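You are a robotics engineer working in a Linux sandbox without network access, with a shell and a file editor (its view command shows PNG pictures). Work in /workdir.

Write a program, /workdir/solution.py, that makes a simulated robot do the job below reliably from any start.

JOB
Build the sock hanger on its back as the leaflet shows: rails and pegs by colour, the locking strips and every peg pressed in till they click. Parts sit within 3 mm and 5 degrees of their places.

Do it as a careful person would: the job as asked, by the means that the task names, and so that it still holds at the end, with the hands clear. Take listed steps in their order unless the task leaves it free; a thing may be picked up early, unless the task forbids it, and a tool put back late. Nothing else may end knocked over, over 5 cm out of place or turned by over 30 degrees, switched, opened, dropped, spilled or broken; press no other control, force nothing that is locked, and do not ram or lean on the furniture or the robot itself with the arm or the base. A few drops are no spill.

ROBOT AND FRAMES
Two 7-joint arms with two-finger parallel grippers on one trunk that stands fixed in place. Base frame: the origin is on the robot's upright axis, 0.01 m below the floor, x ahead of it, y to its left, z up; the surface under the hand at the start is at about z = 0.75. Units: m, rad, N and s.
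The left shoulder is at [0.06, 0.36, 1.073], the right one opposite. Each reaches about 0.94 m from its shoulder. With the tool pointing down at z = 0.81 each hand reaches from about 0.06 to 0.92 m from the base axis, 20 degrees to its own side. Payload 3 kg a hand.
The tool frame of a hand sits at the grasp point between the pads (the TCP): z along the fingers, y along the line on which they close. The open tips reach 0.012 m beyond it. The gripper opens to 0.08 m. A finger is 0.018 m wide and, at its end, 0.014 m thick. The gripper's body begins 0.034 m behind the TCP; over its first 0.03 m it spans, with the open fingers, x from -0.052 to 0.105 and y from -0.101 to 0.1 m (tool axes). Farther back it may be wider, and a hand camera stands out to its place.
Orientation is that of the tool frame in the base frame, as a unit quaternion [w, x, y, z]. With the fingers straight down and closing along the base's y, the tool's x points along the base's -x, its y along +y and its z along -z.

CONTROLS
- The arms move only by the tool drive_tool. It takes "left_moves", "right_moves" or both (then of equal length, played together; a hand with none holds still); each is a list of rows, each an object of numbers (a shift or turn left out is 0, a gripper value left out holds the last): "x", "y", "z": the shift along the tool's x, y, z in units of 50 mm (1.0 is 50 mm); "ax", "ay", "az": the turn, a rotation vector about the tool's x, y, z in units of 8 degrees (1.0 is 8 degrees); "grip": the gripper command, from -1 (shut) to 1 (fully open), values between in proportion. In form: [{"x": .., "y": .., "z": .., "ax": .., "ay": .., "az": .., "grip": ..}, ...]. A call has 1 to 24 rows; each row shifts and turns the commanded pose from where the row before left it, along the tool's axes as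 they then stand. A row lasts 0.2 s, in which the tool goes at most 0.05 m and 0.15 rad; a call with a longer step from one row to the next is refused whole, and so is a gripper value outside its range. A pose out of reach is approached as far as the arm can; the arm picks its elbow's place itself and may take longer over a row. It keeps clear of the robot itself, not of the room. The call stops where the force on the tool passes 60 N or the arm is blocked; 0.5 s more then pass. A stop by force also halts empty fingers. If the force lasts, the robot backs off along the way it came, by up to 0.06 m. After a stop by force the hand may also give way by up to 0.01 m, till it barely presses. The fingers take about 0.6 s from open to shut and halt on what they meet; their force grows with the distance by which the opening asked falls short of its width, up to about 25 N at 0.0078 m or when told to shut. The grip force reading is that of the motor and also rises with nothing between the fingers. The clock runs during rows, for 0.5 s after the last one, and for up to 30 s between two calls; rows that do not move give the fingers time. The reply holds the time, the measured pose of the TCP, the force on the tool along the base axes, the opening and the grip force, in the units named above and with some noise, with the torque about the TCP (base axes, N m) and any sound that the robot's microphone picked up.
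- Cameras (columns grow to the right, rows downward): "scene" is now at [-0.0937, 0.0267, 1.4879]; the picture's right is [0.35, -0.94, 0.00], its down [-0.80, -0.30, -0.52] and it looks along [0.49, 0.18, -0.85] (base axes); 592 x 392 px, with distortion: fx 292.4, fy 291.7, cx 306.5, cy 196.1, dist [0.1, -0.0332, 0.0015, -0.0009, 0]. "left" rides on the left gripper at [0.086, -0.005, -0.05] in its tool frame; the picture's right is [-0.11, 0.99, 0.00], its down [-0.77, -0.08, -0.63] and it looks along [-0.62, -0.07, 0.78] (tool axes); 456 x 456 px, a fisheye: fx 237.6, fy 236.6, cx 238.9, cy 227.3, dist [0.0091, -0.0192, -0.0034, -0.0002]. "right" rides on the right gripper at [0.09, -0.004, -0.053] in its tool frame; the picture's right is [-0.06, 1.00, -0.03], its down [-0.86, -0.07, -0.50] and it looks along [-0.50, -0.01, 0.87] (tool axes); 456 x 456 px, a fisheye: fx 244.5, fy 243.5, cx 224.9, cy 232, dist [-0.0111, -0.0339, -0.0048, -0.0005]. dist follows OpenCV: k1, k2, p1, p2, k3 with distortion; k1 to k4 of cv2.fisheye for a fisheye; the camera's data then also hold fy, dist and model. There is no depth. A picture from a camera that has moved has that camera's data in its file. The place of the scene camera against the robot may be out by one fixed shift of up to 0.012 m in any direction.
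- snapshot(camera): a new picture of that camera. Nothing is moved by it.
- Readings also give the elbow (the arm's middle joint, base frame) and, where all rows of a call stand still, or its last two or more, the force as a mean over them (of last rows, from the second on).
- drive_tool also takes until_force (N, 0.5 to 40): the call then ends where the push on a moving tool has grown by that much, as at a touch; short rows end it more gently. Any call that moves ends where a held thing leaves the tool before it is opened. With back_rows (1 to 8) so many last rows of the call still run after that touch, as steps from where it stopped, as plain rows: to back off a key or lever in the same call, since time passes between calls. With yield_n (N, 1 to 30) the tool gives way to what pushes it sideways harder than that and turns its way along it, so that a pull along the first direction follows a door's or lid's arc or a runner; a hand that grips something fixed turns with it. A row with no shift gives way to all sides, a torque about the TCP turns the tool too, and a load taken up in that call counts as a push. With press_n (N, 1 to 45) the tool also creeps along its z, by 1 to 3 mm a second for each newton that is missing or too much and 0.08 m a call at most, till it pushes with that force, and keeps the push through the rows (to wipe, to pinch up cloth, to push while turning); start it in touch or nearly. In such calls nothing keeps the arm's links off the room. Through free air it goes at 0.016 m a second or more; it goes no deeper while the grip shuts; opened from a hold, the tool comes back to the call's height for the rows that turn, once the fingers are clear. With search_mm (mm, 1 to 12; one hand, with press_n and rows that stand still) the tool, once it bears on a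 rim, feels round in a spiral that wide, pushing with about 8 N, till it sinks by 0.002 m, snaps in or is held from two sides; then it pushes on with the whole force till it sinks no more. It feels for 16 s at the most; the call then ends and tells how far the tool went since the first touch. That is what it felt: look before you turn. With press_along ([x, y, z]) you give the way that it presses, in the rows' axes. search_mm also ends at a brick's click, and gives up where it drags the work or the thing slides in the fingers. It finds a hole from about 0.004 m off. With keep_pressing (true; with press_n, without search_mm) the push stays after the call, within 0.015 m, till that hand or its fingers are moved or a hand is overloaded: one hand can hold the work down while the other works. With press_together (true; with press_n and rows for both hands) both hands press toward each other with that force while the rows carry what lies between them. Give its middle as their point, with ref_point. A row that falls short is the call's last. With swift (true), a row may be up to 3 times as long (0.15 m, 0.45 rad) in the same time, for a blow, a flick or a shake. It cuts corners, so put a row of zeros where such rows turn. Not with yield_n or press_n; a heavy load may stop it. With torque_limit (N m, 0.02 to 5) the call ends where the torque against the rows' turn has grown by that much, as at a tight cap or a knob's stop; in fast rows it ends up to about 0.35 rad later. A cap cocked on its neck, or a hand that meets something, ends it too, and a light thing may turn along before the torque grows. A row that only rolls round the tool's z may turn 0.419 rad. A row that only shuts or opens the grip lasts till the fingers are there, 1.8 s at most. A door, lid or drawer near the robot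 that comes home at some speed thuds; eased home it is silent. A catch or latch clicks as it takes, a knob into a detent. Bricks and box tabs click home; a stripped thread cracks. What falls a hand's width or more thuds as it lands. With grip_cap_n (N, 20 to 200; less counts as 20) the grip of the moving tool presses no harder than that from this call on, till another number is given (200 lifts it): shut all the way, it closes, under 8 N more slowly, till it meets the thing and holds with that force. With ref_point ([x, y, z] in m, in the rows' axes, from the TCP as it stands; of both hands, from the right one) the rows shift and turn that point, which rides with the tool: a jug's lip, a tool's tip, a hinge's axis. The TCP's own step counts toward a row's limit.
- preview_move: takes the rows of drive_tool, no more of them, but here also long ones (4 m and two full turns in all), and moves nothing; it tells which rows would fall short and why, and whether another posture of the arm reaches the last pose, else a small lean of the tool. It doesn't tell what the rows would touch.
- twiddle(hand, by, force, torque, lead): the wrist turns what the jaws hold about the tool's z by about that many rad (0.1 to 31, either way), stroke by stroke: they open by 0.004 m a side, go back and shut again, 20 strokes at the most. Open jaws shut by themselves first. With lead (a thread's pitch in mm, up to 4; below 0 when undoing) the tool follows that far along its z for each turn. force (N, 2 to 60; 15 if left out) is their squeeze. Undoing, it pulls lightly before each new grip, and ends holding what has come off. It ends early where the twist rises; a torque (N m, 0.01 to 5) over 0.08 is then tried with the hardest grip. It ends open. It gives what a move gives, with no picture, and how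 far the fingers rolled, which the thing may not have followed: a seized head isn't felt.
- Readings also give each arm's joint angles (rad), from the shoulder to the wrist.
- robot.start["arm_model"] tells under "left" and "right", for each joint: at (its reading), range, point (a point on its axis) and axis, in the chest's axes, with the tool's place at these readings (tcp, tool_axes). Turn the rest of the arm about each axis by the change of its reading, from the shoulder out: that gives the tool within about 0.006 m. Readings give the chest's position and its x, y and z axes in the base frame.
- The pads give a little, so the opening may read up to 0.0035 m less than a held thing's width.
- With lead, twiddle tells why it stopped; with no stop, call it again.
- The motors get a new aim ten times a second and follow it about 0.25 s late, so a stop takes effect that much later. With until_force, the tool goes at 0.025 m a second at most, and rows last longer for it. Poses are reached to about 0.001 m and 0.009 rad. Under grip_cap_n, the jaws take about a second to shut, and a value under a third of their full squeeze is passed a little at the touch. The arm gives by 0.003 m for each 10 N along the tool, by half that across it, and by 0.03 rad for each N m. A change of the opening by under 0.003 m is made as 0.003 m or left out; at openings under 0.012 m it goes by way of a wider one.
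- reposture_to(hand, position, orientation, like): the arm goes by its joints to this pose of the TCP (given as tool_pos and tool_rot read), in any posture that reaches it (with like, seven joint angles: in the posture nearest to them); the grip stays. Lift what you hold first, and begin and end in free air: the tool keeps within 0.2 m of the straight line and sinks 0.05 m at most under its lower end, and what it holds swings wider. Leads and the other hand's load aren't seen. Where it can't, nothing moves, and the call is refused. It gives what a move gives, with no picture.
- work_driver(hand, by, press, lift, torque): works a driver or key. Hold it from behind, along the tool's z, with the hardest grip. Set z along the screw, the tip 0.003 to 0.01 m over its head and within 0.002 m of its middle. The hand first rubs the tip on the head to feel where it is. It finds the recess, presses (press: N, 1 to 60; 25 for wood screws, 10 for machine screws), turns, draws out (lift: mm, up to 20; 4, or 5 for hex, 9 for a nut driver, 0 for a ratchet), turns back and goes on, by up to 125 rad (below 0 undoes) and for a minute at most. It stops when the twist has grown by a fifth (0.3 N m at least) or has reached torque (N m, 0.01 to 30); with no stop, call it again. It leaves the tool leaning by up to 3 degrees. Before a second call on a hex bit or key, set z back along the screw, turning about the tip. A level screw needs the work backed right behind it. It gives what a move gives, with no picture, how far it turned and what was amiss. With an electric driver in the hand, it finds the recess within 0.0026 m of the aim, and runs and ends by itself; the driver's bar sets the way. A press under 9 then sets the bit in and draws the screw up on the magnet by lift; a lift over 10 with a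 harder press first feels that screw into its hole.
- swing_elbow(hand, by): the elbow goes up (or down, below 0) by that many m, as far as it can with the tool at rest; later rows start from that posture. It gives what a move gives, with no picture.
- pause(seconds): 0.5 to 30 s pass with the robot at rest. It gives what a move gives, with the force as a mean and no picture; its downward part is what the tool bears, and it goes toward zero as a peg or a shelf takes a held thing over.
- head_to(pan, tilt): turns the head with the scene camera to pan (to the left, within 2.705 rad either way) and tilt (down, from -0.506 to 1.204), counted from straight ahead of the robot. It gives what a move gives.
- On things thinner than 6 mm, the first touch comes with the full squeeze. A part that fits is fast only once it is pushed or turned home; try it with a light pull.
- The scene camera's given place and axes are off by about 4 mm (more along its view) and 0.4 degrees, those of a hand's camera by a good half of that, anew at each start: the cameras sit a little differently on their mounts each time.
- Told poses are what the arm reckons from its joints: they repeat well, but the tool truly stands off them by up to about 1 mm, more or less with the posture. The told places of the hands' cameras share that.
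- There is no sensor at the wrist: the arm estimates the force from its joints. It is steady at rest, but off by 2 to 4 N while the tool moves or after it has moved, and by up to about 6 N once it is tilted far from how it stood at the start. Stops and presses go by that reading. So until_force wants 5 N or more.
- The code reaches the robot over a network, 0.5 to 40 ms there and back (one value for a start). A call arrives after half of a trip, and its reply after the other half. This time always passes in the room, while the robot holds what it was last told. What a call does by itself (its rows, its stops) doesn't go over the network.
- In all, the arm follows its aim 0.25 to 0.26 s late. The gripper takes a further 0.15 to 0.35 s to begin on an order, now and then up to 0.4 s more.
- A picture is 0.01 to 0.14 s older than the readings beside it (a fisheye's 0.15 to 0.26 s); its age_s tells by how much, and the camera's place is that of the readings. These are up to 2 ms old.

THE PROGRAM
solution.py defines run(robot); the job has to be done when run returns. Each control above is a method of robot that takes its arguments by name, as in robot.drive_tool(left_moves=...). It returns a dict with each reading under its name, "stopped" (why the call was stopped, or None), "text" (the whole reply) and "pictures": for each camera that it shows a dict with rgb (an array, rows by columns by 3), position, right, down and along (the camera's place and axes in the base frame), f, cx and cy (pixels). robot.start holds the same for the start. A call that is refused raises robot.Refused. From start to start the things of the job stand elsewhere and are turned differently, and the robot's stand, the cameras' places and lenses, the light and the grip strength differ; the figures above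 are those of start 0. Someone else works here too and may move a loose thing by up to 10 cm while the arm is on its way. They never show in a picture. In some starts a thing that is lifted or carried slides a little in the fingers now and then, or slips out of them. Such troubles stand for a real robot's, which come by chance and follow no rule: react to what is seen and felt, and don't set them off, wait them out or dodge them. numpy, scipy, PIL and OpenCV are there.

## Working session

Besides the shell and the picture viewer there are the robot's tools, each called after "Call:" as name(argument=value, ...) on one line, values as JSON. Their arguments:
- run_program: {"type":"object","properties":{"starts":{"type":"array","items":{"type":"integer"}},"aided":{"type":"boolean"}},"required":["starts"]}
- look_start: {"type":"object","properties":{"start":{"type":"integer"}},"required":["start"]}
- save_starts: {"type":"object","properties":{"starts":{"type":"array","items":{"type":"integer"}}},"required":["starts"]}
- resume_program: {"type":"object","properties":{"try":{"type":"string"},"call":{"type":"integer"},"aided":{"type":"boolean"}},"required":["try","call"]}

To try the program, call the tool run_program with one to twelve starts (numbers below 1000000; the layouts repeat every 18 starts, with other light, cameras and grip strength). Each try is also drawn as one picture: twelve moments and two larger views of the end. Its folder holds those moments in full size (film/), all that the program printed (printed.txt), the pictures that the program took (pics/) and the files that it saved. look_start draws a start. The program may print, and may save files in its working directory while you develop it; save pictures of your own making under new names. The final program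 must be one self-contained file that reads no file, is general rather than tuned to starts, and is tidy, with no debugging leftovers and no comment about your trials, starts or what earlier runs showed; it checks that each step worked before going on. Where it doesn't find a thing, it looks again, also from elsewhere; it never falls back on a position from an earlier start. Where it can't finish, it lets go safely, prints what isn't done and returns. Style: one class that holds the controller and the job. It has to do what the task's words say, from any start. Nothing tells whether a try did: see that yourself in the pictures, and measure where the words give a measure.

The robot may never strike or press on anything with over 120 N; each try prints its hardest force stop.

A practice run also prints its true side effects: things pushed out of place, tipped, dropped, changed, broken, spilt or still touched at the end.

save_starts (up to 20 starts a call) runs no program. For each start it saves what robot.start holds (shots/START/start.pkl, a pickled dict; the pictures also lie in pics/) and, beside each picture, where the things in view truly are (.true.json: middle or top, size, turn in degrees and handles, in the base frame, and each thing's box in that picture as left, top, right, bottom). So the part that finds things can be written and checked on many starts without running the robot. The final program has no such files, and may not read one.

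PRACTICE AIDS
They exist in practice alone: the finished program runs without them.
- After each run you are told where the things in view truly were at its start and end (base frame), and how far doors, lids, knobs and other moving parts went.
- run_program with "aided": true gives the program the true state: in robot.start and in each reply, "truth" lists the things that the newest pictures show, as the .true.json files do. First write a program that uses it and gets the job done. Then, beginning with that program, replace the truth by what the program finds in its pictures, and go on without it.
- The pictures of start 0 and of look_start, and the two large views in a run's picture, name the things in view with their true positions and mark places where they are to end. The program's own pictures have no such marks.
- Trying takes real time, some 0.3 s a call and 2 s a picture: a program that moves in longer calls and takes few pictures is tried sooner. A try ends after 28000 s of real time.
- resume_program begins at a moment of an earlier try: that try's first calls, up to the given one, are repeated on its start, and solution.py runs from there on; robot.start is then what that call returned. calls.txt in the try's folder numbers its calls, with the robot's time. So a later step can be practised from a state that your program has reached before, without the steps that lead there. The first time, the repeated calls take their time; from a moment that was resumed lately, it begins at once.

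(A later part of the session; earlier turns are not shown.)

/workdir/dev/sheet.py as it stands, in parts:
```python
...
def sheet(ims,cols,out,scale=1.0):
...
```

```bash
cd /workdir && cat dev/base.py dev/vt.py dev/sheet.py dev/util.py; cat tmp/truth.py; cat dev/ex3.py
```

```text
import pickle
import numpy as np
import cv2
from scipy.spatial.transform import Rotation as Rot


class Cam:
    def __init__(s, p):
        s.rgb = p.get('rgb')
        s.p = np.array(p['position'], float)
        M = np.array([p['right'], p['down'], p['along']], float).T
        u, _, v = np.linalg.svd(M)
        s.R = u @ v
        s.f = np.array([p['f'], p.get('fy', p['f'])], float)
        s.c = np.array([p['cx'], p['cy']], float)
        s.k = np.array(p.get('dist', [0] * 5), float)
        s.fish = p.get('model') == 'fisheye'

    def project(s, P):
        q = (np.asarray(P, float) - s.p) @ s.R
        k = s.k
        if s.fish:
            r = np.hypot(q[..., 0], q[..., 1]) + 1e-12
            t = np.arctan2(r, q[..., 2])
            t2 = t * t
            d = t * (1 + t2 * (k[0] + t2 * (k[1] + t2 * (k[2] + t2 * k[3]))))
            return q[..., :2] * (d / r)[..., None] * s.f + s.c
        x, y = q[..., 0] / q[..., 2], q[..., 1] / q[..., 2]
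        r2 = x * x + y * y
        g = 1 + r2 * (k[0] + r2 * (k[1] + r2 * k[4]))
        return np.stack([x * g + 2 * k[2] * x * y + k[3] * (r2 + 2 * x * x), y * g + k[2] * (r2 + 2 * y * y) + 2 * k[3] * x * y], -1) * s.f + s.c

    def rays(s, uv):
        m = (np.asarray(uv, float) - s.c) / s.f
        k = s.k
        if s.fish:
            d = np.hypot(m[..., 0], m[..., 1]) + 1e-12
            t = d.copy()
            for _ in range(12):
                t2 = t * t
                t = d / (1 + t2 * (k[0] + t2 * (k[1] + t2 * (k[2] + t2 * k[3]))))
            q = np.concatenate([m * (np.sin(t) / d)[..., None], np.cos(t)[..., None]], -1)
        else:
            n = cv2.undistortPoints(m.reshape(-1, 1, 2), np.eye(3), k).reshape(m.shape)
            q = np.concatenate([n, np.ones(n.shape[:-1] + (1,))], -1)
            q /= np.linalg.norm(q, axis=-1, keepdims=True)
        return q @ s.R.T

    def on_plane(s, uv, z):
        d = s.rays(uv)
        return s.p + d * ((z - s.p[2]) / d[..., 2])[..., None]


def down(yaw=0.0, pitch=0.0, roll=0.0):
    return Rot.from_euler('z', yaw).as_matrix() @ np.diag([-1.0, 1, -1]) @ Rot.from_euler('yx', [pitch, roll]).as_matrix()


class Base:
    def __init__(s, robot):
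        s.robot = robot
        s.last = robot.start
        s.n = 0
        s.log = []

    def pose(s, h):
        q = s.last[h + '_tool_rot']
        return np.array(s.last[h + '_tool_pos'], float), Rot.from_quat([q[1], q[2], q[3], q[0]]).as_matrix()

    def rows(s, p0, R0, p1, R1, step=0.045, turn=0.14):
        rv = Rot.from_matrix(R0.T @ R1).as_rotvec()
        n = max(1, int(np.ceil(max(np.linalg.norm(p1 - p0) / step, np.linalg.norm(rv) / turn))))
        out = []
        R = R0
        for i in range(n):
            d = R.T @ (p1 - p0) / n / 0.05
            a = np.degrees(rv / n) / 8
            out.append(dict(x=d[0], y=d[1], z=d[2], ax=a[0], ay=a[1], az=a[2]))
            R = R @ Rot.from_rotvec(rv / n).as_matrix()
        return [{k: float(v) for k, v in r.items()} for r in out]

    def drive(s, h, rows, **kw):
        for i in range(0, len(rows), 24):
            s.last = s.robot.drive_tool(**{h + '_moves': rows[i:i + 24]}, **kw)
            if s.last['stopped']:
                break
        return s.last

    def go(s, h, p, R=None, step=0.045, **kw):
        p0, R0 = s.pose(h)
        R = R0 if R is None else R
        r = s.drive(h, s.rows(p0, R0, np.array(p, float), R, step), **kw)
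        p1, R1 = s.pose(h)
        print('go', h, np.round(p, 4), 'err', np.round((p1 - p) * 1000, 1), np.round(np.degrees(Rot.from_matrix(R1 @ R.T).as_rotvec()), 2), 'F', r[h + '_wrist_force'], 't', r['time'], r['stopped'], list(r['pictures']))
        return r

    def snap(s, c, tag=''):
        s.last = s.robot.pause(seconds=0.5)
        r = s.robot.snapshot(camera=c)
        s.log.append((tag, c, r, s.last))
        return Cam(r['pictures'][c])

    def grip(s, h, gap, n=1, **kw):
        r = s.drive(h, [dict(grip=float(np.clip(gap / 0.04 - 1, -1, 1)))] * n, **kw)
        print('grip', h, gap, r[h + '_finger_gap'], r[h + '_grasp_force'], r[h + '_wrist_force'], r['time'], r['stopped'])
        return r

    def save(s):
        pickle.dump(s.log, open('log.pkl', 'wb'))
import sys,pickle,json,glob,time
sys.path.insert(0,'/workdir/dev'); sys.path.insert(0,'/workdir/tmp')
from sheet import sheet
for f in sorted(glob.glob('/workdir/src/*.py')): exec(compile(open(f).read(),f,'exec'))
np.set_printoptions(precision=2,suppress=True,linewidth=200)
def six(p): return untwist(p)/spread(1,1,1,1,1,1)
def hand_of(r,h):
    q=r[h+'_tool_rot'];P=shift(*r[h+'_tool_pos']);P[:3,:3]=Rotation.from_quat(q[1:]+q[:1]).as_matrix();return P@TOOL_TO_HAND
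def overlay(view,things,scale,k=2,solids=(),flip=True):
    im=cv2.resize(np.clip(view.rgb[...,::-1],0,255).astype(np.uint8),None,fx=k,fy=k,interpolation=cv2.INTER_CUBIC)
    for t,pose in things:
        own=[(pose,t.shape.boxes*scale)] if t.kind=='frame' else []
        P,u,n,kind=usable_edges(view,t.shape.edges,pose,scale,[*own,*solids])
        if not len(P): continue
        off,hit=find_steps(view,t.colour,u,n,kind[:,0],2)
        for a,b,o,h in zip(u,n,off,hit):
            p=(a+.5)*k-.5
            col=(0,255,0) if h and abs(o)<.8 else (0,0,255)
            cv2.circle(im,tuple(np.int32(p+.5)),1,col,-1)
            if h: cv2.line(im,tuple(np.int32(p+.5)),tuple(np.int32(p+.5+b*o*k*5)),(255,0,255),1)
    return np.ascontiguousarray(im[::-1,::-1]) if flip else im
import sys,cv2,numpy as np,glob
def sheet(ims,cols,out,scale=1.0):
    h=max(i.shape[0] for i in ims); w=max(i.shape[1] for i in ims)
    rows=(len(ims)+cols-1)//cols
    S=np.zeros((rows*h,cols*w,3),np.uint8)
    for k,i in enumerate(ims):
        if i.ndim==2: i=np.dstack([i]*3)
        S[k//cols*h:k//cols*h+i.shape[0],k%cols*w:k%cols*w+i.shape[1]]=i
    if scale!=1: S=cv2.resize(S,None,fx=scale,fy=scale,interpolation=cv2.INTER_CUBIC if scale>1 else cv2.INTER_AREA)
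    cv2.imwrite(out,S)
import sys,pickle,json,glob
sys.path.insert(0,'/workdir/dev')
from base import *
from sheet import sheet
np.set_printoptions(precision=4,suppress=True,linewidth=200)
def ortho(c,o,ex,ey,xr,yr,res):
    xs=np.arange(xr[0],xr[1],res); ys=np.arange(yr[1],yr[0],-res)
    X,Y=np.meshgrid(xs,ys)
    P=np.array(o)+X[...,None]*np.array(ex)+Y[...,None]*np.array(ey)
    uv=c.project(P).astype(np.float32)
    return cv2.remap(np.ascontiguousarray(c.rgb[...,::-1]),uv[...,0],uv[...,1],cv2.INTER_CUBIC)
def grid(im,xr,yr,res,step=0.01):
    im=im.copy()
    for x in np.arange(np.ceil(xr[0]/step)*step,xr[1],step):
        u=int(round((x-xr[0])/res)); 
        if 0<=u<im.shape[1]:
            im[::4,u]=(255,255,0); cv2.putText(im,f'{x*1000:.0f}',(u+1,10),0,0.35,(0,255,255))
    for y in np.arange(np.ceil(yr[0]/step)*step,yr[1],step):
        v=int(round((yr[1]-y)/res))
        if 0<=v<im.shape[0]:
            im[v,::4]=(255,255,0); cv2.putText(im,f'{y*1000:.0f}',(1,v-1),0,0.35,(0,255,255))
    return im
def loadcam(f):
    d=json.load(open(f.replace('.png','.json'))); d['rgb']=np.ascontiguousarray(cv2.imread(f)[...,::-1]); return Cam(d)
def axes(deg):
    a=np.radians(deg); return np.array([np.cos(a),np.sin(a),0]),np.array([-np.sin(a),np.cos(a),0])
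import json,pickle,numpy as np
def truth(i):
    out={}
    for c in ('scene','left','right'):
        for t in json.load(open(f'/workdir/shots/{i}/pics/000_{c}.true.json'))['things']:
            out[(t['name'],tuple(t.get('centre',t.get('top'))))]=t
    return list(out.values())
if __name__=='__main__':
  for i in range(18):
    d=pickle.load(open(f'shots/{i}/start.pkl','rb'))
    T=truth(i)
    print(i,'L',d['left_tool_pos'],'R',d['right_tool_pos'],'head',d['head pan, tilt'], 'cam',d['pictures']['scene']['position'],d['pictures']['scene']['f'])
    P=np.array([t['centre'] for t in T if 'peg' in t['name']])
    for t in T:
        if 'peg' not in t['name']: print('    ',t['name'],t['centre'],t['size'],t['yaw'],t['tilt'],t['foot_top_z'])
    t=[t for t in T if 'peg' in t['name']][0]
    print('     pegs',len(P),P.min(0),P.max(0),t['size'],t['foot_top_z'])

def run(robot):
    s = Base(robot)
    h = 'left'
    P = np.array([0.65, 0.17, 0.88]); R = down(0.5)
    def show(tag):
        p, M = s.pose(h)
        print(tag, np.round(R.T @ (p - P) * 1000, 2), np.round(np.degrees(Rot.from_matrix(R.T @ M).as_rotvec()), 2), s.last[h + '_wrist_force'], s.last['time'])
    s.go(h, P, R); show('arrive')
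    s.drive(h, [{}]); show('zero')
    for i in range(12):
        s.drive(h, [{'y': 0.005}, {}]); show('y+0.25')
    for i in range(8):
        s.drive(h, [{'y': -0.005}, {}]); show('y-0.25')
    for i in range(4):
        s.drive(h, [{'x': 0.02}, {}]); show('x+1')
    for i in range(4):
        s.drive(h, [{'x': -0.02}, {}]); show('x-1')
    for i in range(8):
        s.drive(h, [{'az': 0.0625}, {'x': 0.4}, {'az': -0.0625}, {'x': -0.4}, {}]); show('loop .1745')
    for i in range(8):
        s.drive(h, [{'az': 0.0625 / 4}, {}]); show('az+.125')
    for i in range(6):
        s.drive(h, [{'y': 0.005, 'z': 0.2}, {'z': -0.2}, {}]); show('y+.25 with z')
    for i in range(6):
        s.drive(h, [{'y': 0.005}, {}], ref_point=[0, 0, 0.05]); show('y+.25 ref')
    for i in range(8):
        Rn = R @ Rot.from_euler('z', 0.12 * i, degrees=True).as_matrix()
        q = Rot.from_matrix(Rn).as_quat()
        try:
            s.last = robot.reposture_to(hand=h, position=[float(v) for v in P + R @ [0, 0.00025 * i, 0]], orientation=[float(v) for v in (q[3], q[0], q[1], q[2])], like=s.last[h + '_joint angles'])
        except robot.Refused as e:
            print('refused', e)
        show('repost %.2f %.2f' % (0.25 * i, 0.12 * i)); print(s.last[h + '_joint angles'])
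        s.drive(h, [{'z': 0.2}, {}]); show('   down 10')
        s.drive(h, [{'z': -0.2}, {}]); show('   up 10')
    print(robot.preview_move(left_moves=[{'x': -8}]))
    print(robot.preview_move(left_moves=[{'x': -1}]))
    print(robot.preview_move(left_moves=[{'az': 30}]))
```

View /workdir/start0/pics/000_scene.png

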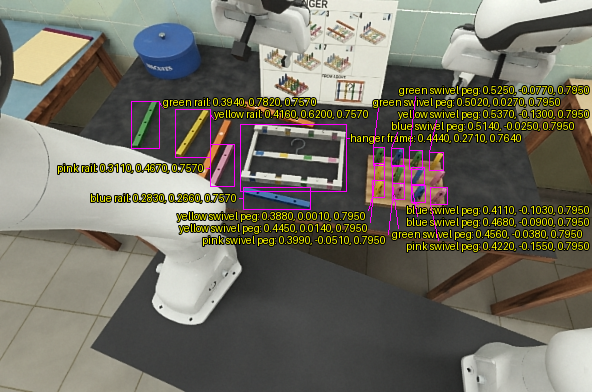

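View /workdir/tmp/scenes0.png

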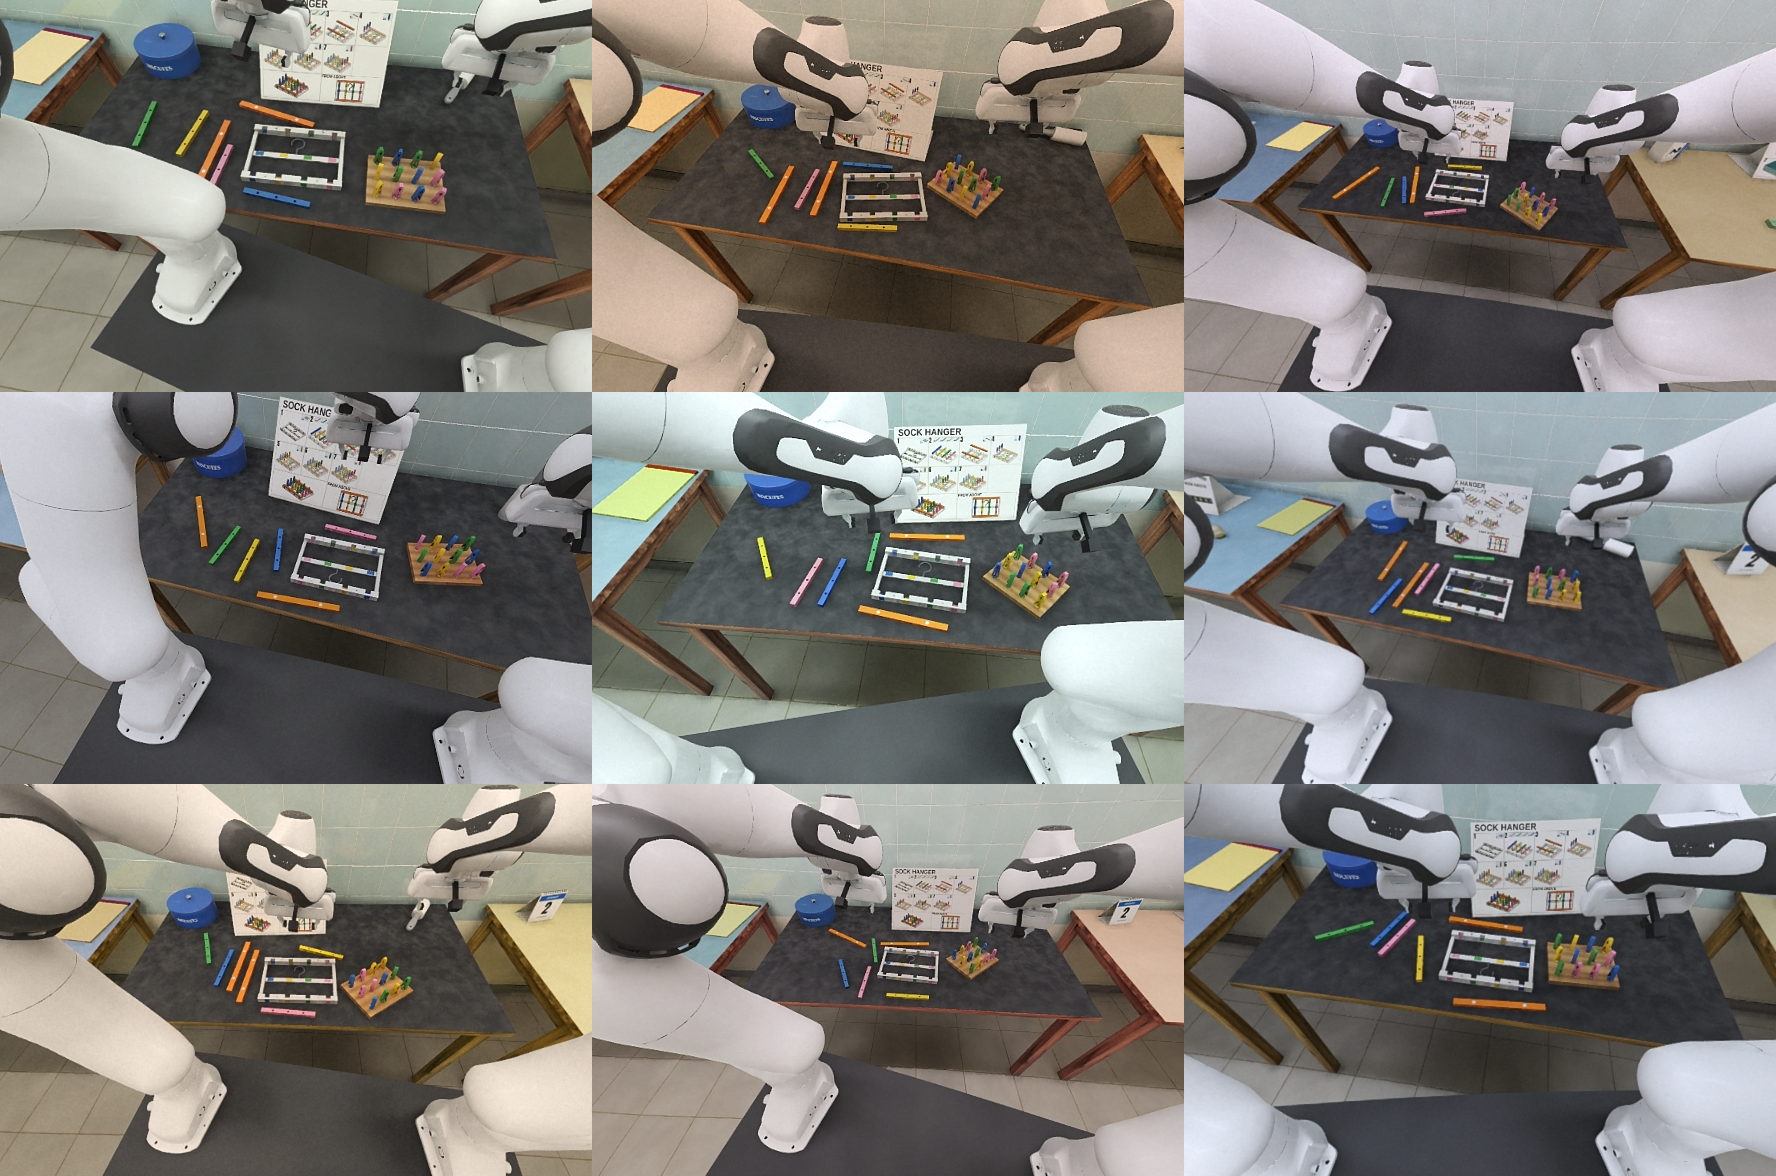

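```bash
cd /workdir && python3 tmp/truth.py | cut -c1-170; cat tmp/t1.py tmp/t2.py; cat dev/ex2.py
```

```text
0 L [0.4492, 0.3315, 1.0773] R [0.6054, -0.1383, 1.0086] head [0.363, 1.023] cam [-0.0937  0.0267  1.4879] 292.4
     hanger frame [0.444, 0.271, 0.764] [0.299, 0.213, 0.031] -76.0 0 [0.749, 0.779]
     blue rail [0.283, 0.266, 0.757] [0.017, 0.198, 0.015] 6.0 0 [0.75, 0.764]
     yellow rail [0.416, 0.62, 0.757] [0.017, 0.198, 0.015] -85.0 0 [0.75, 0.764]
     green rail [0.394, 0.782, 0.757] [0.017, 0.198, 0.015] 108.0 0 [0.75, 0.764]
     pink rail [0.311, 0.467, 0.757] [0.017, 0.198, 0.015] -82.0 0 [0.75, 0.764]
     pegs 11 [ 0.388 -0.155  0.795] [0.537 0.027 0.795] [0.015, 0.022, 0.076] [0.757, 0.833]
1 L [0.5371, 0.1871, 0.9995] R [0.5522, -0.2475, 1.0545] head [0.113, 0.864] cam [-0.0785  0.0097  1.5007] 296.9
     hanger frame [0.561, 0.07, 0.763] [0.272, 0.194, 0.028] -83.0 0 [0.749, 0.777]
     blue rail [0.7, 0.14, 0.756] [0.016, 0.181, 0.013] -1.0 0 [0.75, 0.763]
     yellow rail [0.43, 0.105, 0.756] [0.016, 0.181, 0.013] -176.0 0 [0.75, 0.763]
     green rail [0.667, 0.524, 0.756] [0.016, 0.181, 0.013] -46.0 0 [0.75, 0.763]
     pink rail [0.57, 0.326, 0.756] [0.016, 0.181, 0.013] -98.0 0 [0.75, 0.763]
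     pegs 11 [ 0.539 -0.29   0.791] [ 0.714 -0.11   0.791] [0.014, 0.02, 0.069] [0.756, 0.825]
2 L [0.5105, 0.2118, 1.0416] R [0.5276, -0.2775, 1.0006] head [0.124, 0.827] cam [-0.0764  0.0109  1.5039] 212.0
     hanger frame [0.671, 0.154, 0.753] [0.283, 0.202, 0.029] 88.0 0 [0.739, 0.768]
     blue rail [0.62, 0.418, 0.747] [0.016, 0.188, 0.014] 109.0 0 [0.74, 0.754]
     yellow rail [0.831, 0.146, 0.747] [0.016, 0.188, 0.014] 2.0 0 [0.74, 0.754]
     green rail [0.594, 0.489, 0.747] [0.016, 0.188, 0.014] -84.0 0 [0.74, 0.754]
     pink rail [0.504, 0.189, 0.747] [0.016, 0.188, 0.014] -166.0 0 [0.74, 0.754]
     pegs 11 [ 0.491 -0.245  0.783] [ 0.67  -0.09   0.783] [0.014, 0.021, 0.072] [0.747, 0.819]
3 L [0.6411, -0.0014, 1.0124] R [0.477, -0.4167, 0.9824] head [0.222, 1.012] cam [-0.09    0.0166  1.4887] 284.8
     hanger frame [0.477, 0.004, 0.754] [0.264, 0.188, 0.027] 88.0 0 [0.74, 0.767]
     blue rail [0.501, 0.206, 0.747] [0.015, 0.175, 0.013] -81.0 0 [0.741, 0.754]
     yellow rail [0.436, 0.292, 0.747] [0.015, 0.175, 0.013] -95.0 0 [0.741, 0.754]
     green rail [0.48, 0.38, 0.747] [0.015, 0.175, 0.013] -102.0 0 [0.741, 0.754]
     pink rail [0.625, -0.015, 0.747] [0.015, 0.175, 0.013] -7.0 0 [0.741, 0.754]
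     pegs 11 [ 0.492 -0.378  0.781] [ 0.617 -0.23   0.781] [0.013, 0.02, 0.067] [0.747, 0.814]
4 L [0.4847, -0.0179, 1.014] R [0.4121, -0.4395, 0.9733] head [-0.14, 0.899] cam [-0.081  -0.0116  1.4978] 320.1
     hanger frame [0.512, -0.148, 0.747] [0.27, 0.193, 0.028] -109.0 0 [0.733, 0.761]
     blue rail [0.538, 0.12, 0.74] [0.015, 0.179, 0.013] -113.0 0 [0.734, 0.747]
     yellow rail [0.663, 0.331, 0.74] [0.015, 0.179, 0.013] -74.0 0 [0.734, 0.747]
     green rail [0.646, -0.01, 0.74] [0.015, 0.179, 0.013] 75.0 0 [0.734, 0.747]
     pink rail [0.55, 0.195, 0.74] [0.015, 0.179, 0.013] 66.0 0 [0.734, 0.747]
     pegs 11 [ 0.365 -0.531  0.775] [ 0.544 -0.361  0.775] [0.014, 0.02, 0.069] [0.74, 0.809]
5 L [0.5026, 0.22, 1.0871] R [0.6051, -0.2588, 1.0004] head [0.134, 0.843] cam [-0.0775  0.0117  1.5025] 237.6
     hanger frame [0.538, 0.103, 0.763] [0.282, 0.202, 0.029] -98.0 0 [0.749, 0.778]
     blue rail [0.477, 0.45, 0.756] [0.016, 0.187, 0.014] -105.0 0 [0.749, 0.763]
     yellow rail [0.402, 0.266, 0.756] [0.016, 0.187, 0.014] -4.0 0 [0.749, 0.763]
     green rail [0.747, 0.138, 0.756] [0.016, 0.187, 0.014] 2.0 0 [0.749, 0.763]
     pink rail [0.591, 0.315, 0.756] [0.016, 0.187, 0.014] -103.0 0 [0.749, 0.763]
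     pegs 11 [ 0.536 -0.294  0.792] [ 0.655 -0.137  0.792] [0.014, 0.021, 0.072] [0.757, 0.828]
6 L [0.5053, 0.1143, 1.0175] R [0.6119, -0.3013, 1.0384] head [0.14, 0.913] cam [-0.0819  0.0115  1.4965] 235.8
     hanger frame [0.491, 0.119, 0.764] [0.293, 0.209, 0.03] -84.0 0 [0.749, 0.779]
     blue rail [0.514, 0.431, 0.757] [0.017, 0.195, 0.014] -90.0 0 [0.75, 0.764]
     yellow rail [0.653, 0.047, 0.757] [0.017, 0.195, 0.014] -12.0 0 [0.75, 0.764]
     green rail [0.61, 0.541, 0.757] [0.017, 0.195, 0.014] -65.0 0 [0.75, 0.764]
     pink rail [0.338, 0.134, 0.757] [0.017, 0.195, 0.014] 2.0 0 [0.75, 0.764]
     pegs 11 [ 0.392 -0.276  0.794] [ 0.582 -0.082  0.794] [0.015, 0.022, 0.074] [0.757, 0.831]
7 L [0.5285, 0.3474, 1.0888] R [0.5835, -0.1449, 1.0421] head [0.271, 0.833] cam [-0.0793  0.0235  1.5034] 222.5
     hanger frame [0.63, 0.185, 0.759] [0.263, 0.188, 0.027] -83.0 0 [0.745, 0.772]
     blue rail [0.502, 0.457, 0.753] [0.015, 0.175, 0.013] -55.0 0 [0.746, 0.759]
     yellow rail [0.452, 0.148, 0.753] [0.015, 0.175, 0.013] 11.0 0 [0.746, 0.759]
     green rail [0.68, 0.374, 0.753] [0.015, 0.175, 0.013] -66.0 0 [0.746, 0.759]
     pink rail [0.481, 0.347, 0.753] [0.015, 0.175, 0.013] -82.0 0 [0.746, 0.759]
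     pegs 11 [ 0.645 -0.175  0.786] [ 0.82  -0.007  0.786] [0.013, 0.02, 0.067] [0.753, 0.819]
8 L [0.4797, 0.0719, 1.0381] R [0.3991, -0.3308, 1.0493] head [-0.044, 0.883] cam [-0.0792 -0.0037  1.4991] 315.8
     hanger frame [0.572, -0.08, 0.753] [0.278, 0.199, 0.029] 78.0 0 [0.738, 0.767]
     blue rail [0.724, 0.249, 0.746] [0.016, 0.185, 0.014] -120.0 0 [0.739, 0.753]
     yellow rail [0.589, 0.139, 0.746] [0.016, 0.185, 0.014] -88.0 0 [0.739, 0.753]
     green rail [0.716, 0.392, 0.746] [0.016, 0.185, 0.014] -157.0 0 [0.739, 0.753]
     pink rail [0.684, 0.218, 0.746] [0.016, 0.185, 0.014] -120.0 0 [0.739, 0.753]
     pegs 11 [ 0.475 -0.443  0.781] [ 0.606 -0.279  0.781] [0.014, 0.021, 0.071] [0.746, 0.817]
9 L [0.5871, 0.0165, 1.0667] R [0.5613, -0.4012, 1.0769] head [-0.042, 0.883] cam [-0.0792 -0.0036  1.499 ] 260.7
     hanger frame [0.519, -0.018, 0.761] [0.265, 0.189, 0.027] -90.0 0 [0.748, 0.775]
     blue rail [0.484, 0.348, 0.755] [0.015, 0.176, 0.013] 116.0 0 [0.748, 0.761]
     yellow rail [0.63, 0.428, 0.755] [0.015, 0.176, 0.013] 93.0 0 [0.748, 0.761]
     green rail [0.546, 0.185, 0.755] [0.015, 0.176, 0.013] 97.0 0 [0.748, 0.761]
     pink rail [0.674, -0.019, 0.755] [0.015, 0.176, 0.013] -180.0 0 [0.748, 0.761]
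     pegs 11 [ 0.51  -0.418  0.789] [ 0.683 -0.243  0.789] [0.013, 0.02, 0.067] [0.755, 0.822]
10 L [0.5538, 0.3035, 1.0109] R [0.5252, -0.2044, 0.9788] head [0.079, 0.859] cam [-0.0779  0.0067  1.5012] 295.2
     hanger frame [0.597, 0.147, 0.745] [0.266, 0.19, 0.027] -71.0 0 [0.732, 0.759]
     blue rail [0.527, 0.452, 0.739] [0.015, 0.176, 0.013] -84.0 0 [0.732, 0.745]
     yellow rail [0.695, 0.55, 0.739] [0.015, 0.176, 0.013] -171.0 0 [0.732, 0.745]
     green rail [0.554, 0.318, 0.739] [0.015, 0.176, 0.013] 98.0 0 [0.732, 0.745]
     pink rail [0.632, 0.379, 0.739] [0.015, 0.176, 0.013] -99.0 0 [0.732, 0.745]
     pegs 11 [ 0.462 -0.252  0.773] [ 0.571 -0.106  0.773] [0.013, 0.02, 0.067] [0.739, 0.806]
11 L [0.5524, 0.1663, 1.0484] R [0.4368, -0.7485, 0.9736] head [0.201, 0.894] cam [-0.0815  0.0168  1.4982] 249.7
     hanger frame [0.578, 0.101, 0.746] [0.268, 0.192, 0.028] -76.0 0 [0.732, 0.76]
     blue rail [0.542, 0.551, 0.739] [0.015, 0.178, 0.013] 90.0 0 [0.733, 0.746]
     yellow rail [0.448, 0.275, 0.739] [0.015, 0.178, 0.013] -87.0 0 [0.733, 0.746]
     green rail [0.593, 0.33, 0.739] [0.015, 0.178, 0.013] -96.0 0 [0.733, 0.746]
     pink rail [0.501, 0.385, 0.739] [0.015, 0.178, 0.013] 80.0 0 [0.733, 0.746]
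     pegs 11 [ 0.64  -0.308  0.774] [ 0.753 -0.161  0.774] [0.013, 0.02, 0.068] [0.74, 0.808]
12 L [0.4789, 0.0793, 1.051] R [0.5521, -0.3487, 1.0719] head [0.009, 0.812] cam [-7.4800e-02  8.0000e-04  1.5054e+00] 222.6
     hanger frame [0.658, 0.047, 0.757] [0.297, 0.212, 0.031] -71.0 0 [0.742, 0.773]
     blue rail [0.655, 0.238, 0.75] [0.017, 0.197, 0.014] -75.0 0 [0.743, 0.757]
     yellow rail [0.68, 0.299, 0.75] [0.017, 0.197, 0.014] 96.0 0 [0.743, 0.757]
     green rail [0.711, 0.43, 0.75] [0.017, 0.197, 0.014] 79.0 0 [0.743, 0.757]
     pink rail [0.817, 0.111, 0.75] [0.017, 0.197, 0.014] 32.0 0 [0.743, 0.757]
     pegs 11 [ 0.642 -0.34   0.788] [ 0.78  -0.175  0.788] [0.015, 0.022, 0.075] [0.75, 0.826]
13 L [0.5958, 0.2467, 1.0298] R [0.5389, -0.2264, 1.065] head [0.145, 0.883] cam [-0.08    0.0123  1.4991] 273.5
     hanger frame [0.566, 0.119, 0.743] [0.263, 0.188, 0.027] -84.0 0 [0.73, 0.757]
     blue rail [0.658, 0.395, 0.737] [0.015, 0.175, 0.013] 89.0 0 [0.731, 0.743]
     yellow rail [0.499, 0.303, 0.737] [0.015, 0.175, 0.013] 117.0 0 [0.731, 0.743]
     green rail [0.402, 0.101, 0.737] [0.015, 0.175, 0.013] 2.0 0 [0.731, 0.743]
     pink rail [0.718, 0.153, 0.737] [0.015, 0.175, 0.013] 164.0 0 [0.731, 0.743]
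     pegs 11 [ 0.584 -0.214  0.771] [ 0.712 -0.056  0.771] [0.013, 0.02, 0.067] [0.737, 0.804]
14 L [0.5402, 0.3307, 1.0118] R [0.4813, -0.1845, 1.0289] head [0.311, 0.852] cam [-0.0814  0.0266  1.5017] 289.8
     hanger frame [0.631, 0.245, 0.761] [0.284, 0.203, 0.029] -89.0 0 [0.747, 0.776]
     blue rail [0.669, 0.488, 0.754] [0.016, 0.189, 0.014] -83.0 0 [0.748, 0.761]
     yellow rail [0.655, 0.439, 0.754] [0.016, 0.189, 0.014] -88.0 0 [0.748, 0.761]
     green rail [0.563, 0.692, 0.754] [0.016, 0.189, 0.014] -100.0 0 [0.748, 0.761]
     pink rail [0.48, 0.257, 0.754] [0.016, 0.189, 0.014] 10.0 0 [0.748, 0.761]
     pegs 11 [ 0.516 -0.215  0.791] [ 0.676 -0.032  0.791] [0.014, 0.021, 0.072] [0.755, 0.827]
15 L [0.514, 0.358, 1.0659] R [0.4838, -0.038, 1.015] head [0.251, 0.855] cam [-0.0802  0.0216  1.5015] 216.3
     hanger frame [0.599, 0.264, 0.751] [0.275, 0.197, 0.028] -88.0 0 [0.737, 0.765]
     blue rail [0.555, 0.451, 0.744] [0.016, 0.183, 0.013] 82.0 0 [0.738, 0.751]
     yellow rail [0.437, 0.174, 0.744] [0.016, 0.183, 0.013] 12.0 0 [0.738, 0.751]
     green rail [0.527, 0.569, 0.744] [0.016, 0.183, 0.013] 102.0 0 [0.738, 0.751]
     pink rail [0.445, 0.489, 0.744] [0.016, 0.183, 0.013] -68.0 0 [0.738, 0.751]
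     pegs 11 [ 0.525 -0.153  0.779] [0.66  0.013 0.779] [0.014, 0.021, 0.07] [0.745, 0.814]
16 L [0.5209, 0.3134, 1.0684] R [0.6366, -0.1577, 1.0546] head [0.25, 0.883] cam [-0.0817  0.021   1.4992] 227.1
     hanger frame [0.484, 0.161, 0.762] [0.292, 0.209, 0.03] -81.0 0 [0.747, 0.777]
     blue rail [0.484, 0.542, 0.755] [0.017, 0.194, 0.014] -79.0 0 [0.748, 0.762]
     yellow rail [0.468, 0.372, 0.755] [0.017, 0.194, 0.014] -104.0 0 [0.748, 0.762]
     green rail [0.42, 0.454, 0.755] [0.017, 0.194, 0.014] -93.0 0 [0.748, 0.762]
     pink rail [0.458, 0.685, 0.755] [0.017, 0.194, 0.014] -151.0 0 [0.748, 0.762]
     pegs 11 [ 0.466 -0.252  0.792] [ 0.631 -0.063  0.792] [0.015, 0.022, 0.074] [0.755, 0.829]
17 L [0.6169, 0.112, 1.0285] R [0.4936, -0.3716, 0.9925] head [0.061, 0.913] cam [-0.0813  0.005   1.4965] 319.6
     hanger frame [0.508, -0.003, 0.756] [0.279, 0.199, 0.029] -93.0 0 [0.741, 0.77]
     blue rail [0.368, 0.108, 0.749] [0.016, 0.185, 0.014] -10.0 0 [0.742, 0.756]
     yellow rail [0.512, 0.476, 0.749] [0.016, 0.185, 0.014] -138.0 0 [0.742, 0.756]
     green rail [0.578, 0.204, 0.749] [0.016, 0.185, 0.014] -75.0 0 [0.742, 0.756]
     pink rail [0.659, -0.034, 0.749] [0.016, 0.185, 0.014] 5.0 0 [0.742, 0.756]
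     pegs 11 [ 0.43  -0.387  0.785] [ 0.589 -0.207  0.785] [0.014, 0.021, 0.071] [0.749, 0.82]
exec(open('/workdir/dev/vt.py').read())
L=pickle.load(open('runs/003_start0/log.pkl','rb'))
V=[view_of(l[2]['pictures'][l[1]],camera_pose(l[2]['pictures'][l[1]]),hand_of(l[3],l[1]),l[3][l[1]+'_finger_gap']) for l in L[:-1]]
t=time.time();ch=top_map(V[:1],['white'],0.74+.02);print(time.time()-t);m=sorted([matches(ch,SHAPES['frame'].boxes*k,1)[0]+(k,) for k in (.88,.94,1,1.06,1.12)])[::-1];print(np.array(m),time.time()-t)
fr=thing_of('frame','white');g=level(m[0][1],m[0][2],0.74,m[0][3])
r=fit(fr,g,V[:1],m[0][4],spread(8,8,20,.3,.3,3),radii=(12,8,5,3,2));print(six(r.pose),r.support,r.share,r.count,time.time()-t)
r=fit(fr,g,V[:3],m[0][4],spread(8,8,20,.1,.1,3),radii=(12,8,5,3,2),camera_loose=np.r_[spread(1,1,1,.1,.1,.1),.06]);print(six(r.pose),r.support,r.share,r.count,r.scale,six(r.mount),time.time()-t)
r=fit(fr,r.pose,V[:8],r.scale,spread(8,8,20,.1,.1,3),radii=(5,3,2,2),camera_loose=np.r_[spread(2,2,3,.25,.25,.25),.06]);print(six(r.pose),r.support,r.share,r.count,r.scale,six(r.mount),time.time()-t)
s=r.scale;F=r.pose;z=F[2,3]
for v in V[:16]: v.pose=v.pose@r.mount
for i in list(range(8))+[13,14]:
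    q=fit(fr,F,[V[i]],s,spread(3,3,1,.2,.2,1));print(i,six(inv(F)@q.pose),round(q.support,2),round(q.share,2),q.count)
rail=thing_of('rail','yellow');m=matches(top_map(V[8:9],['yellow'],z+.014),rail.shape.boxes*s,2);print(m)
g=level(m[0][1],m[0][2],z,m[0][3])
for i in (8,9,10,11):
    q=fit(rail,g,[V[i]],s,spread(5,5,1,.3,.3,2));g=q.pose;print(i,six(q.pose),round(q.support,2),round(q.share,2),q.count)
ih=inv(V[11].hand)@g
for i in (11,12,13,14):
    q=fit(rail,V[i].hand@ih,[V[i]],s,spread(5,1,3,.5,3,.5));print(i,six(inv(V[i].hand)@q.pose),six(inv(V[i].pose)@q.pose),round(q.support,2),round(q.share,2),q.count)
ims=[overlay(V[14],[(fr,F),(rail,q.pose)],s,solids=[(q.pose,rail.shape.boxes*s)])]
blk=thing_of('block','wood');m=matches(top_map([V[16],V[21]],['wood'],z+.017),blk.shape.boxes*s,2);print(m)
q=fit(blk,level(m[0][1],m[0][2],z,m[0][3]),[V[16],V[21],V[22]],s,spread(8,8,1,.2,.2,3));print(six(q.pose),q.support,q.share)
peg=thing_of('peg','yellow')
for i in (16,17,18,19):
    p=fit(peg,level(.445,.014,z+.0075,0),[V[i]],s,spread(3,3,1,1,1,10));print(i,six(p.pose),round(p.support,2),round(p.share,2),p.count)
ims.append(overlay(V[19],[(blk,q.pose),(peg,p.pose)],s))
sheet(ims,2,'tmp/a.png')
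exec(open('/workdir/dev/vt.py').read())
from truth import truth
fr=thing_of('frame','white')
for i in range(18):
    d=pickle.load(open(f'shots/{i}/start.pkl','rb'));f=truth(i)[0];s=f['size'][0]/.28;z=f['foot_top_z'][0]
    o=''
    for h in('left','scene'):
        p=d['pictures'][h];v=view_of(p,camera_pose(p),hand_of(d,h) if h!='scene' else None,.08)
        ch=top_map([v],['white'],.755)
        m=sorted([matches(ch,fr.shape.boxes*k,1)[0]+(k,) for k in (.9,.97,1.04,1.11)])[::-1][0]
        r=fit(fr,level(m[1],m[2],.74,m[3]),[v],m[4],spread(8,8,20,.3,.3,3),radii=(9,6,4,2,2))
        o+=f' | {h} {m[0]:.2f} k {m[4]/s:.2f} err {(r.pose[:2,3]-f["centre"][:2])*1000} {wrap(heading(r.pose)/DEG-f["yaw"]-90,180):.1f} sup {r.support:.2f} {r.share:.2f} {r.count}'
    print(i,o)

def run(robot):
    s = Base(robot)
    mount = {}
    for h in ('left', 'right'):
        c = Cam(robot.start['pictures'][h]); p, R = s.pose(h)
        mount[h] = R.T @ (c.p - p), R.T @ c.R[:, 2]
    def look(h, target, dist, yaw, pitch, tag, roll=0):
        off, ax = mount[h]
        R = down(yaw, -pitch, roll)
        cam = np.array(target) - dist * (R @ ax)
        r = s.go(h, cam - R @ off, R)
        s.snap(h, tag)
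        return r
    def show(h, tag):
        print(tag, s.last[h + '_tool_pos'], s.last[h + '_tool_rot'], s.last[h + '_wrist_force'], s.last[h + '_joint angles'], s.last['time'])
    h = 'left'
    P = np.array([0.45, 0.27, 0.85]); R = down(0.24)
    s.go(h, P, R); show(h, 'arrive')
    for i in range(2):
        s.last = robot.pause(seconds=0.5); show(h, 'pause')
    for i in range(3):
        s.drive(h, [{}]); show(h, 'zero')
    for i in range(4):
        s.go(h, P, R)
    for i in range(6):
        s.drive(h, [{'x': 0.004}]); show(h, 'x+0.2')
    for i in range(6):
        s.drive(h, [{'y': 0.004}]); show(h, 'y+0.2')
    for i in range(6):
        s.drive(h, [{'y': -0.004}]); show(h, 'y-0.2')
    for i in range(5):
        s.drive(h, [{'az': 0.0125}]); show(h, 'az+0.1')
    for i in range(5):
        s.drive(h, [{'az': -0.0125}]); show(h, 'az-0.1')
    F = [0.444, 0.271, 0.764]
    for d, yaw, pitch in [(0.24, 0.24, -0.5), (0.2, 0.24, -0.1), (0.22, 1.0, -0.3), (0.22, 1.8, -0.2), (0.15, 1.8, -0.1), (0.2, -0.6, -0.3), (0.22, -1.33, -0.2), (0.15, -1.33, -0.1)]:
        look(h, F, d, yaw, pitch, 'frame')
    # rail
    R = down(np.radians(5))
    s.go(h, [0.416, 0.62, 0.88], R); s.snap(h, 'rail')
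    s.grip(h, 0.035)
    s.go(h, [0.416, 0.62, 0.80], R); s.snap(h, 'rail')
    s.go(h, [0.416, 0.62, 0.764], R, step=0.01); s.snap(h, 'rail')
    s.grip(h, 0); s.snap(h, 'rail')
    s.go(h, [0.416, 0.62, 0.80], R, step=0.01); s.snap(h, 'rail')
    R2 = down(np.radians(14))
    s.go(h, [0.435, 0.308, 0.81], R2); s.snap(h, 'rail')
    s.go(h, [0.435, 0.308, 0.795], R2); s.snap(h, 'rail')
    s.go(h, [0.435, 0.308, 0.82], R2)
    s.go(h, [0.416, 0.62, 0.82], R)
    r = s.go(h, [0.416, 0.62, 0.76], R, until_force=6); print(r['text'])
    s.grip(h, 0.035)
    s.go(h, [0.416, 0.62, 0.83], R)
    # strip
    R = down(np.radians(-2.4 + 90 - 180))
    S = np.array([0.5975, 0.4016, 0.0])
    s.go(h, [0.5, 0.45, 0.9], R); s.snap(h, 'strip')
    s.go(h, [0.45, 0.45, 0.95], down(-1.57))
    # peg
    h = 'right'
    R = down(np.radians(-1))
    s.go(h, [0.445, 0.014, 0.9], R); s.snap(h, 'peg')
    s.grip(h, 0.035)
    s.go(h, [0.445, 0.014, 0.86], R); s.snap(h, 'peg')
    s.go(h, [0.445, 0.014, 0.818], R, step=0.01); s.snap(h, 'peg')
    s.grip(h, 0); s.snap(h, 'peg')
    s.go(h, [0.445, 0.014, 0.84], R, step=0.005); s.snap(h, 'peg')
    s.go(h, [0.445, 0.014, 0.93], R); s.snap(h, 'peg')
    s.go(h, [0.445, 0.1, 0.93], R); s.snap(h, 'peg')
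    s.grip('left', 0.08)
    look('left', [0.445, 0.1, 0.89], 0.2, -1.57, 0.8, 'pegside')
    look('left', [0.445, 0.1, 0.88], 0.14, -1.57, 0.8, 'pegside')
    s.go(h, [0.445, 0.1, 0.93], down(0.8)); s.snap('left', 'pegside')
    s.go(h, [0.445, 0.1, 0.93], down(1.57)); s.snap('left', 'pegside')
    s.snap('scene')
    s.save()
```

```bash
cd /workdir && cat > tmp/t3.py <<'E'
exec(open('/workdir/dev/vt.py').read())
L=pickle.load(open('runs/003_start0/log.pkl','rb'))
ims=[np.ascontiguousarray(L[i][2]['pictures'][L[i][1]]['rgb'][::-1,::-1,::-1]) for i in (0,1,10,14,15,16,17,19,21,23,24,26)]
sheet(ims,4,'tmp/a.png')
d=pickle.load(open('shots/0/start.pkl','rb'))
print(d.keys()); print(d['arm_model'])
E
python3 tmp/t3.py
```

```text
dict_keys(['stopped', 'text', 'time', 'left_tool_pos', 'left_tool_rot', 'left_wrist_force', 'left_moment', 'left_finger_gap', 'left_grasp_force', 'left_joint angles', 'left_elbow', 'right_tool_pos', 'right_tool_rot', 'right_wrist_force', 'right_moment', 'right_finger_gap', 'right_grasp_force', 'right_joint angles', 'right_elbow', 'chest position', 'chest axes', 'head pan, tilt', 'pictures', 'arm_model'])
{'left': {'at': [0.0452, -0.48939, 0.02635, 2.54539, 0.01361, 1.08559, 0.06109], 'range': [[-2.86234, 2.86234], [-1.72788, 1.72788], [-2.86234, 2.86234], [0.10472, 3.03687], [-2.86234, 2.86234], [-0.57596, 3.12414], [-3.64774, 2.07694]], 'point': [[0.06, 0.36, 0.0], [0.06, 0.36, 0.0], [-0.0884, 0.3667, 0.2789], [-0.0158, 0.3613, 0.3177], [0.3616, 0.3367, 0.2115], [0.3616, 0.3367, 0.2115], [0.4494, 0.3313, 0.1045]], 'axis': [[0.0, 0.0, -1.0], [0.0452, 0.999, 0.0], [0.4695, -0.0212, -0.8827], [0.0683, 0.9976, 0.0124], [-0.8828, 0.0547, 0.4665], [0.062, 0.9981, 0.0003], [0.0001, -0.0003, 1.0]], 'slides': [False, False, False, False, False, False, False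], 'tcp': [0.4494, 0.3313, 0.0045], 'tool_axes': [[-1.0, 0.001, 0.0001], [0.001, 1.0, 0.0003], [-0.0001, 0.0003, -1.0]]}, 'right': {'at': [0.29042, 0.18518, 0.10001, 1.99805, -0.02234, 0.95923, 0.40143], 'range': [[-2.86234, 2.86234], [-1.72788, 1.72788], [-2.86234, 2.86234], [0.10472, 3.03687], [-2.86234, 2.86234], [-0.57596, 3.12414], [-3.64774, 2.07694]], 'point': [[0.06, -0.36, 0.0], [0.06, -0.36, 0.0], [0.1158, -0.3433, 0.3106], [0.1907, -0.3123, 0.2955], [0.5244, -0.1726, 0.1426], [0.5244, -0.1726, 0.1426], [0.6054, -0.1382, 0.0356]], 'axis': [[0.0, 0.0, 1.0], [-0.2863, 0.9581, 0.0], [0.1765, 0.0527, 0.9829], [-0.379, 0.9252, 0.0184], [0.7537, 0.3201, -0.574], [-0.3909, 0.9204, 0.0001], [0.0001, 0.0001, -1.0]], 'slides': [False, False, False, False, False, False, False], 'tcp': [0.6054, -0.1382, -0.0644], 'tool_axes': [[-1.0, -0.0001, -0.0001], [-0.0001, 1.0, 0.0001], [0.0001, 0.0001, -1.0]]}}
```

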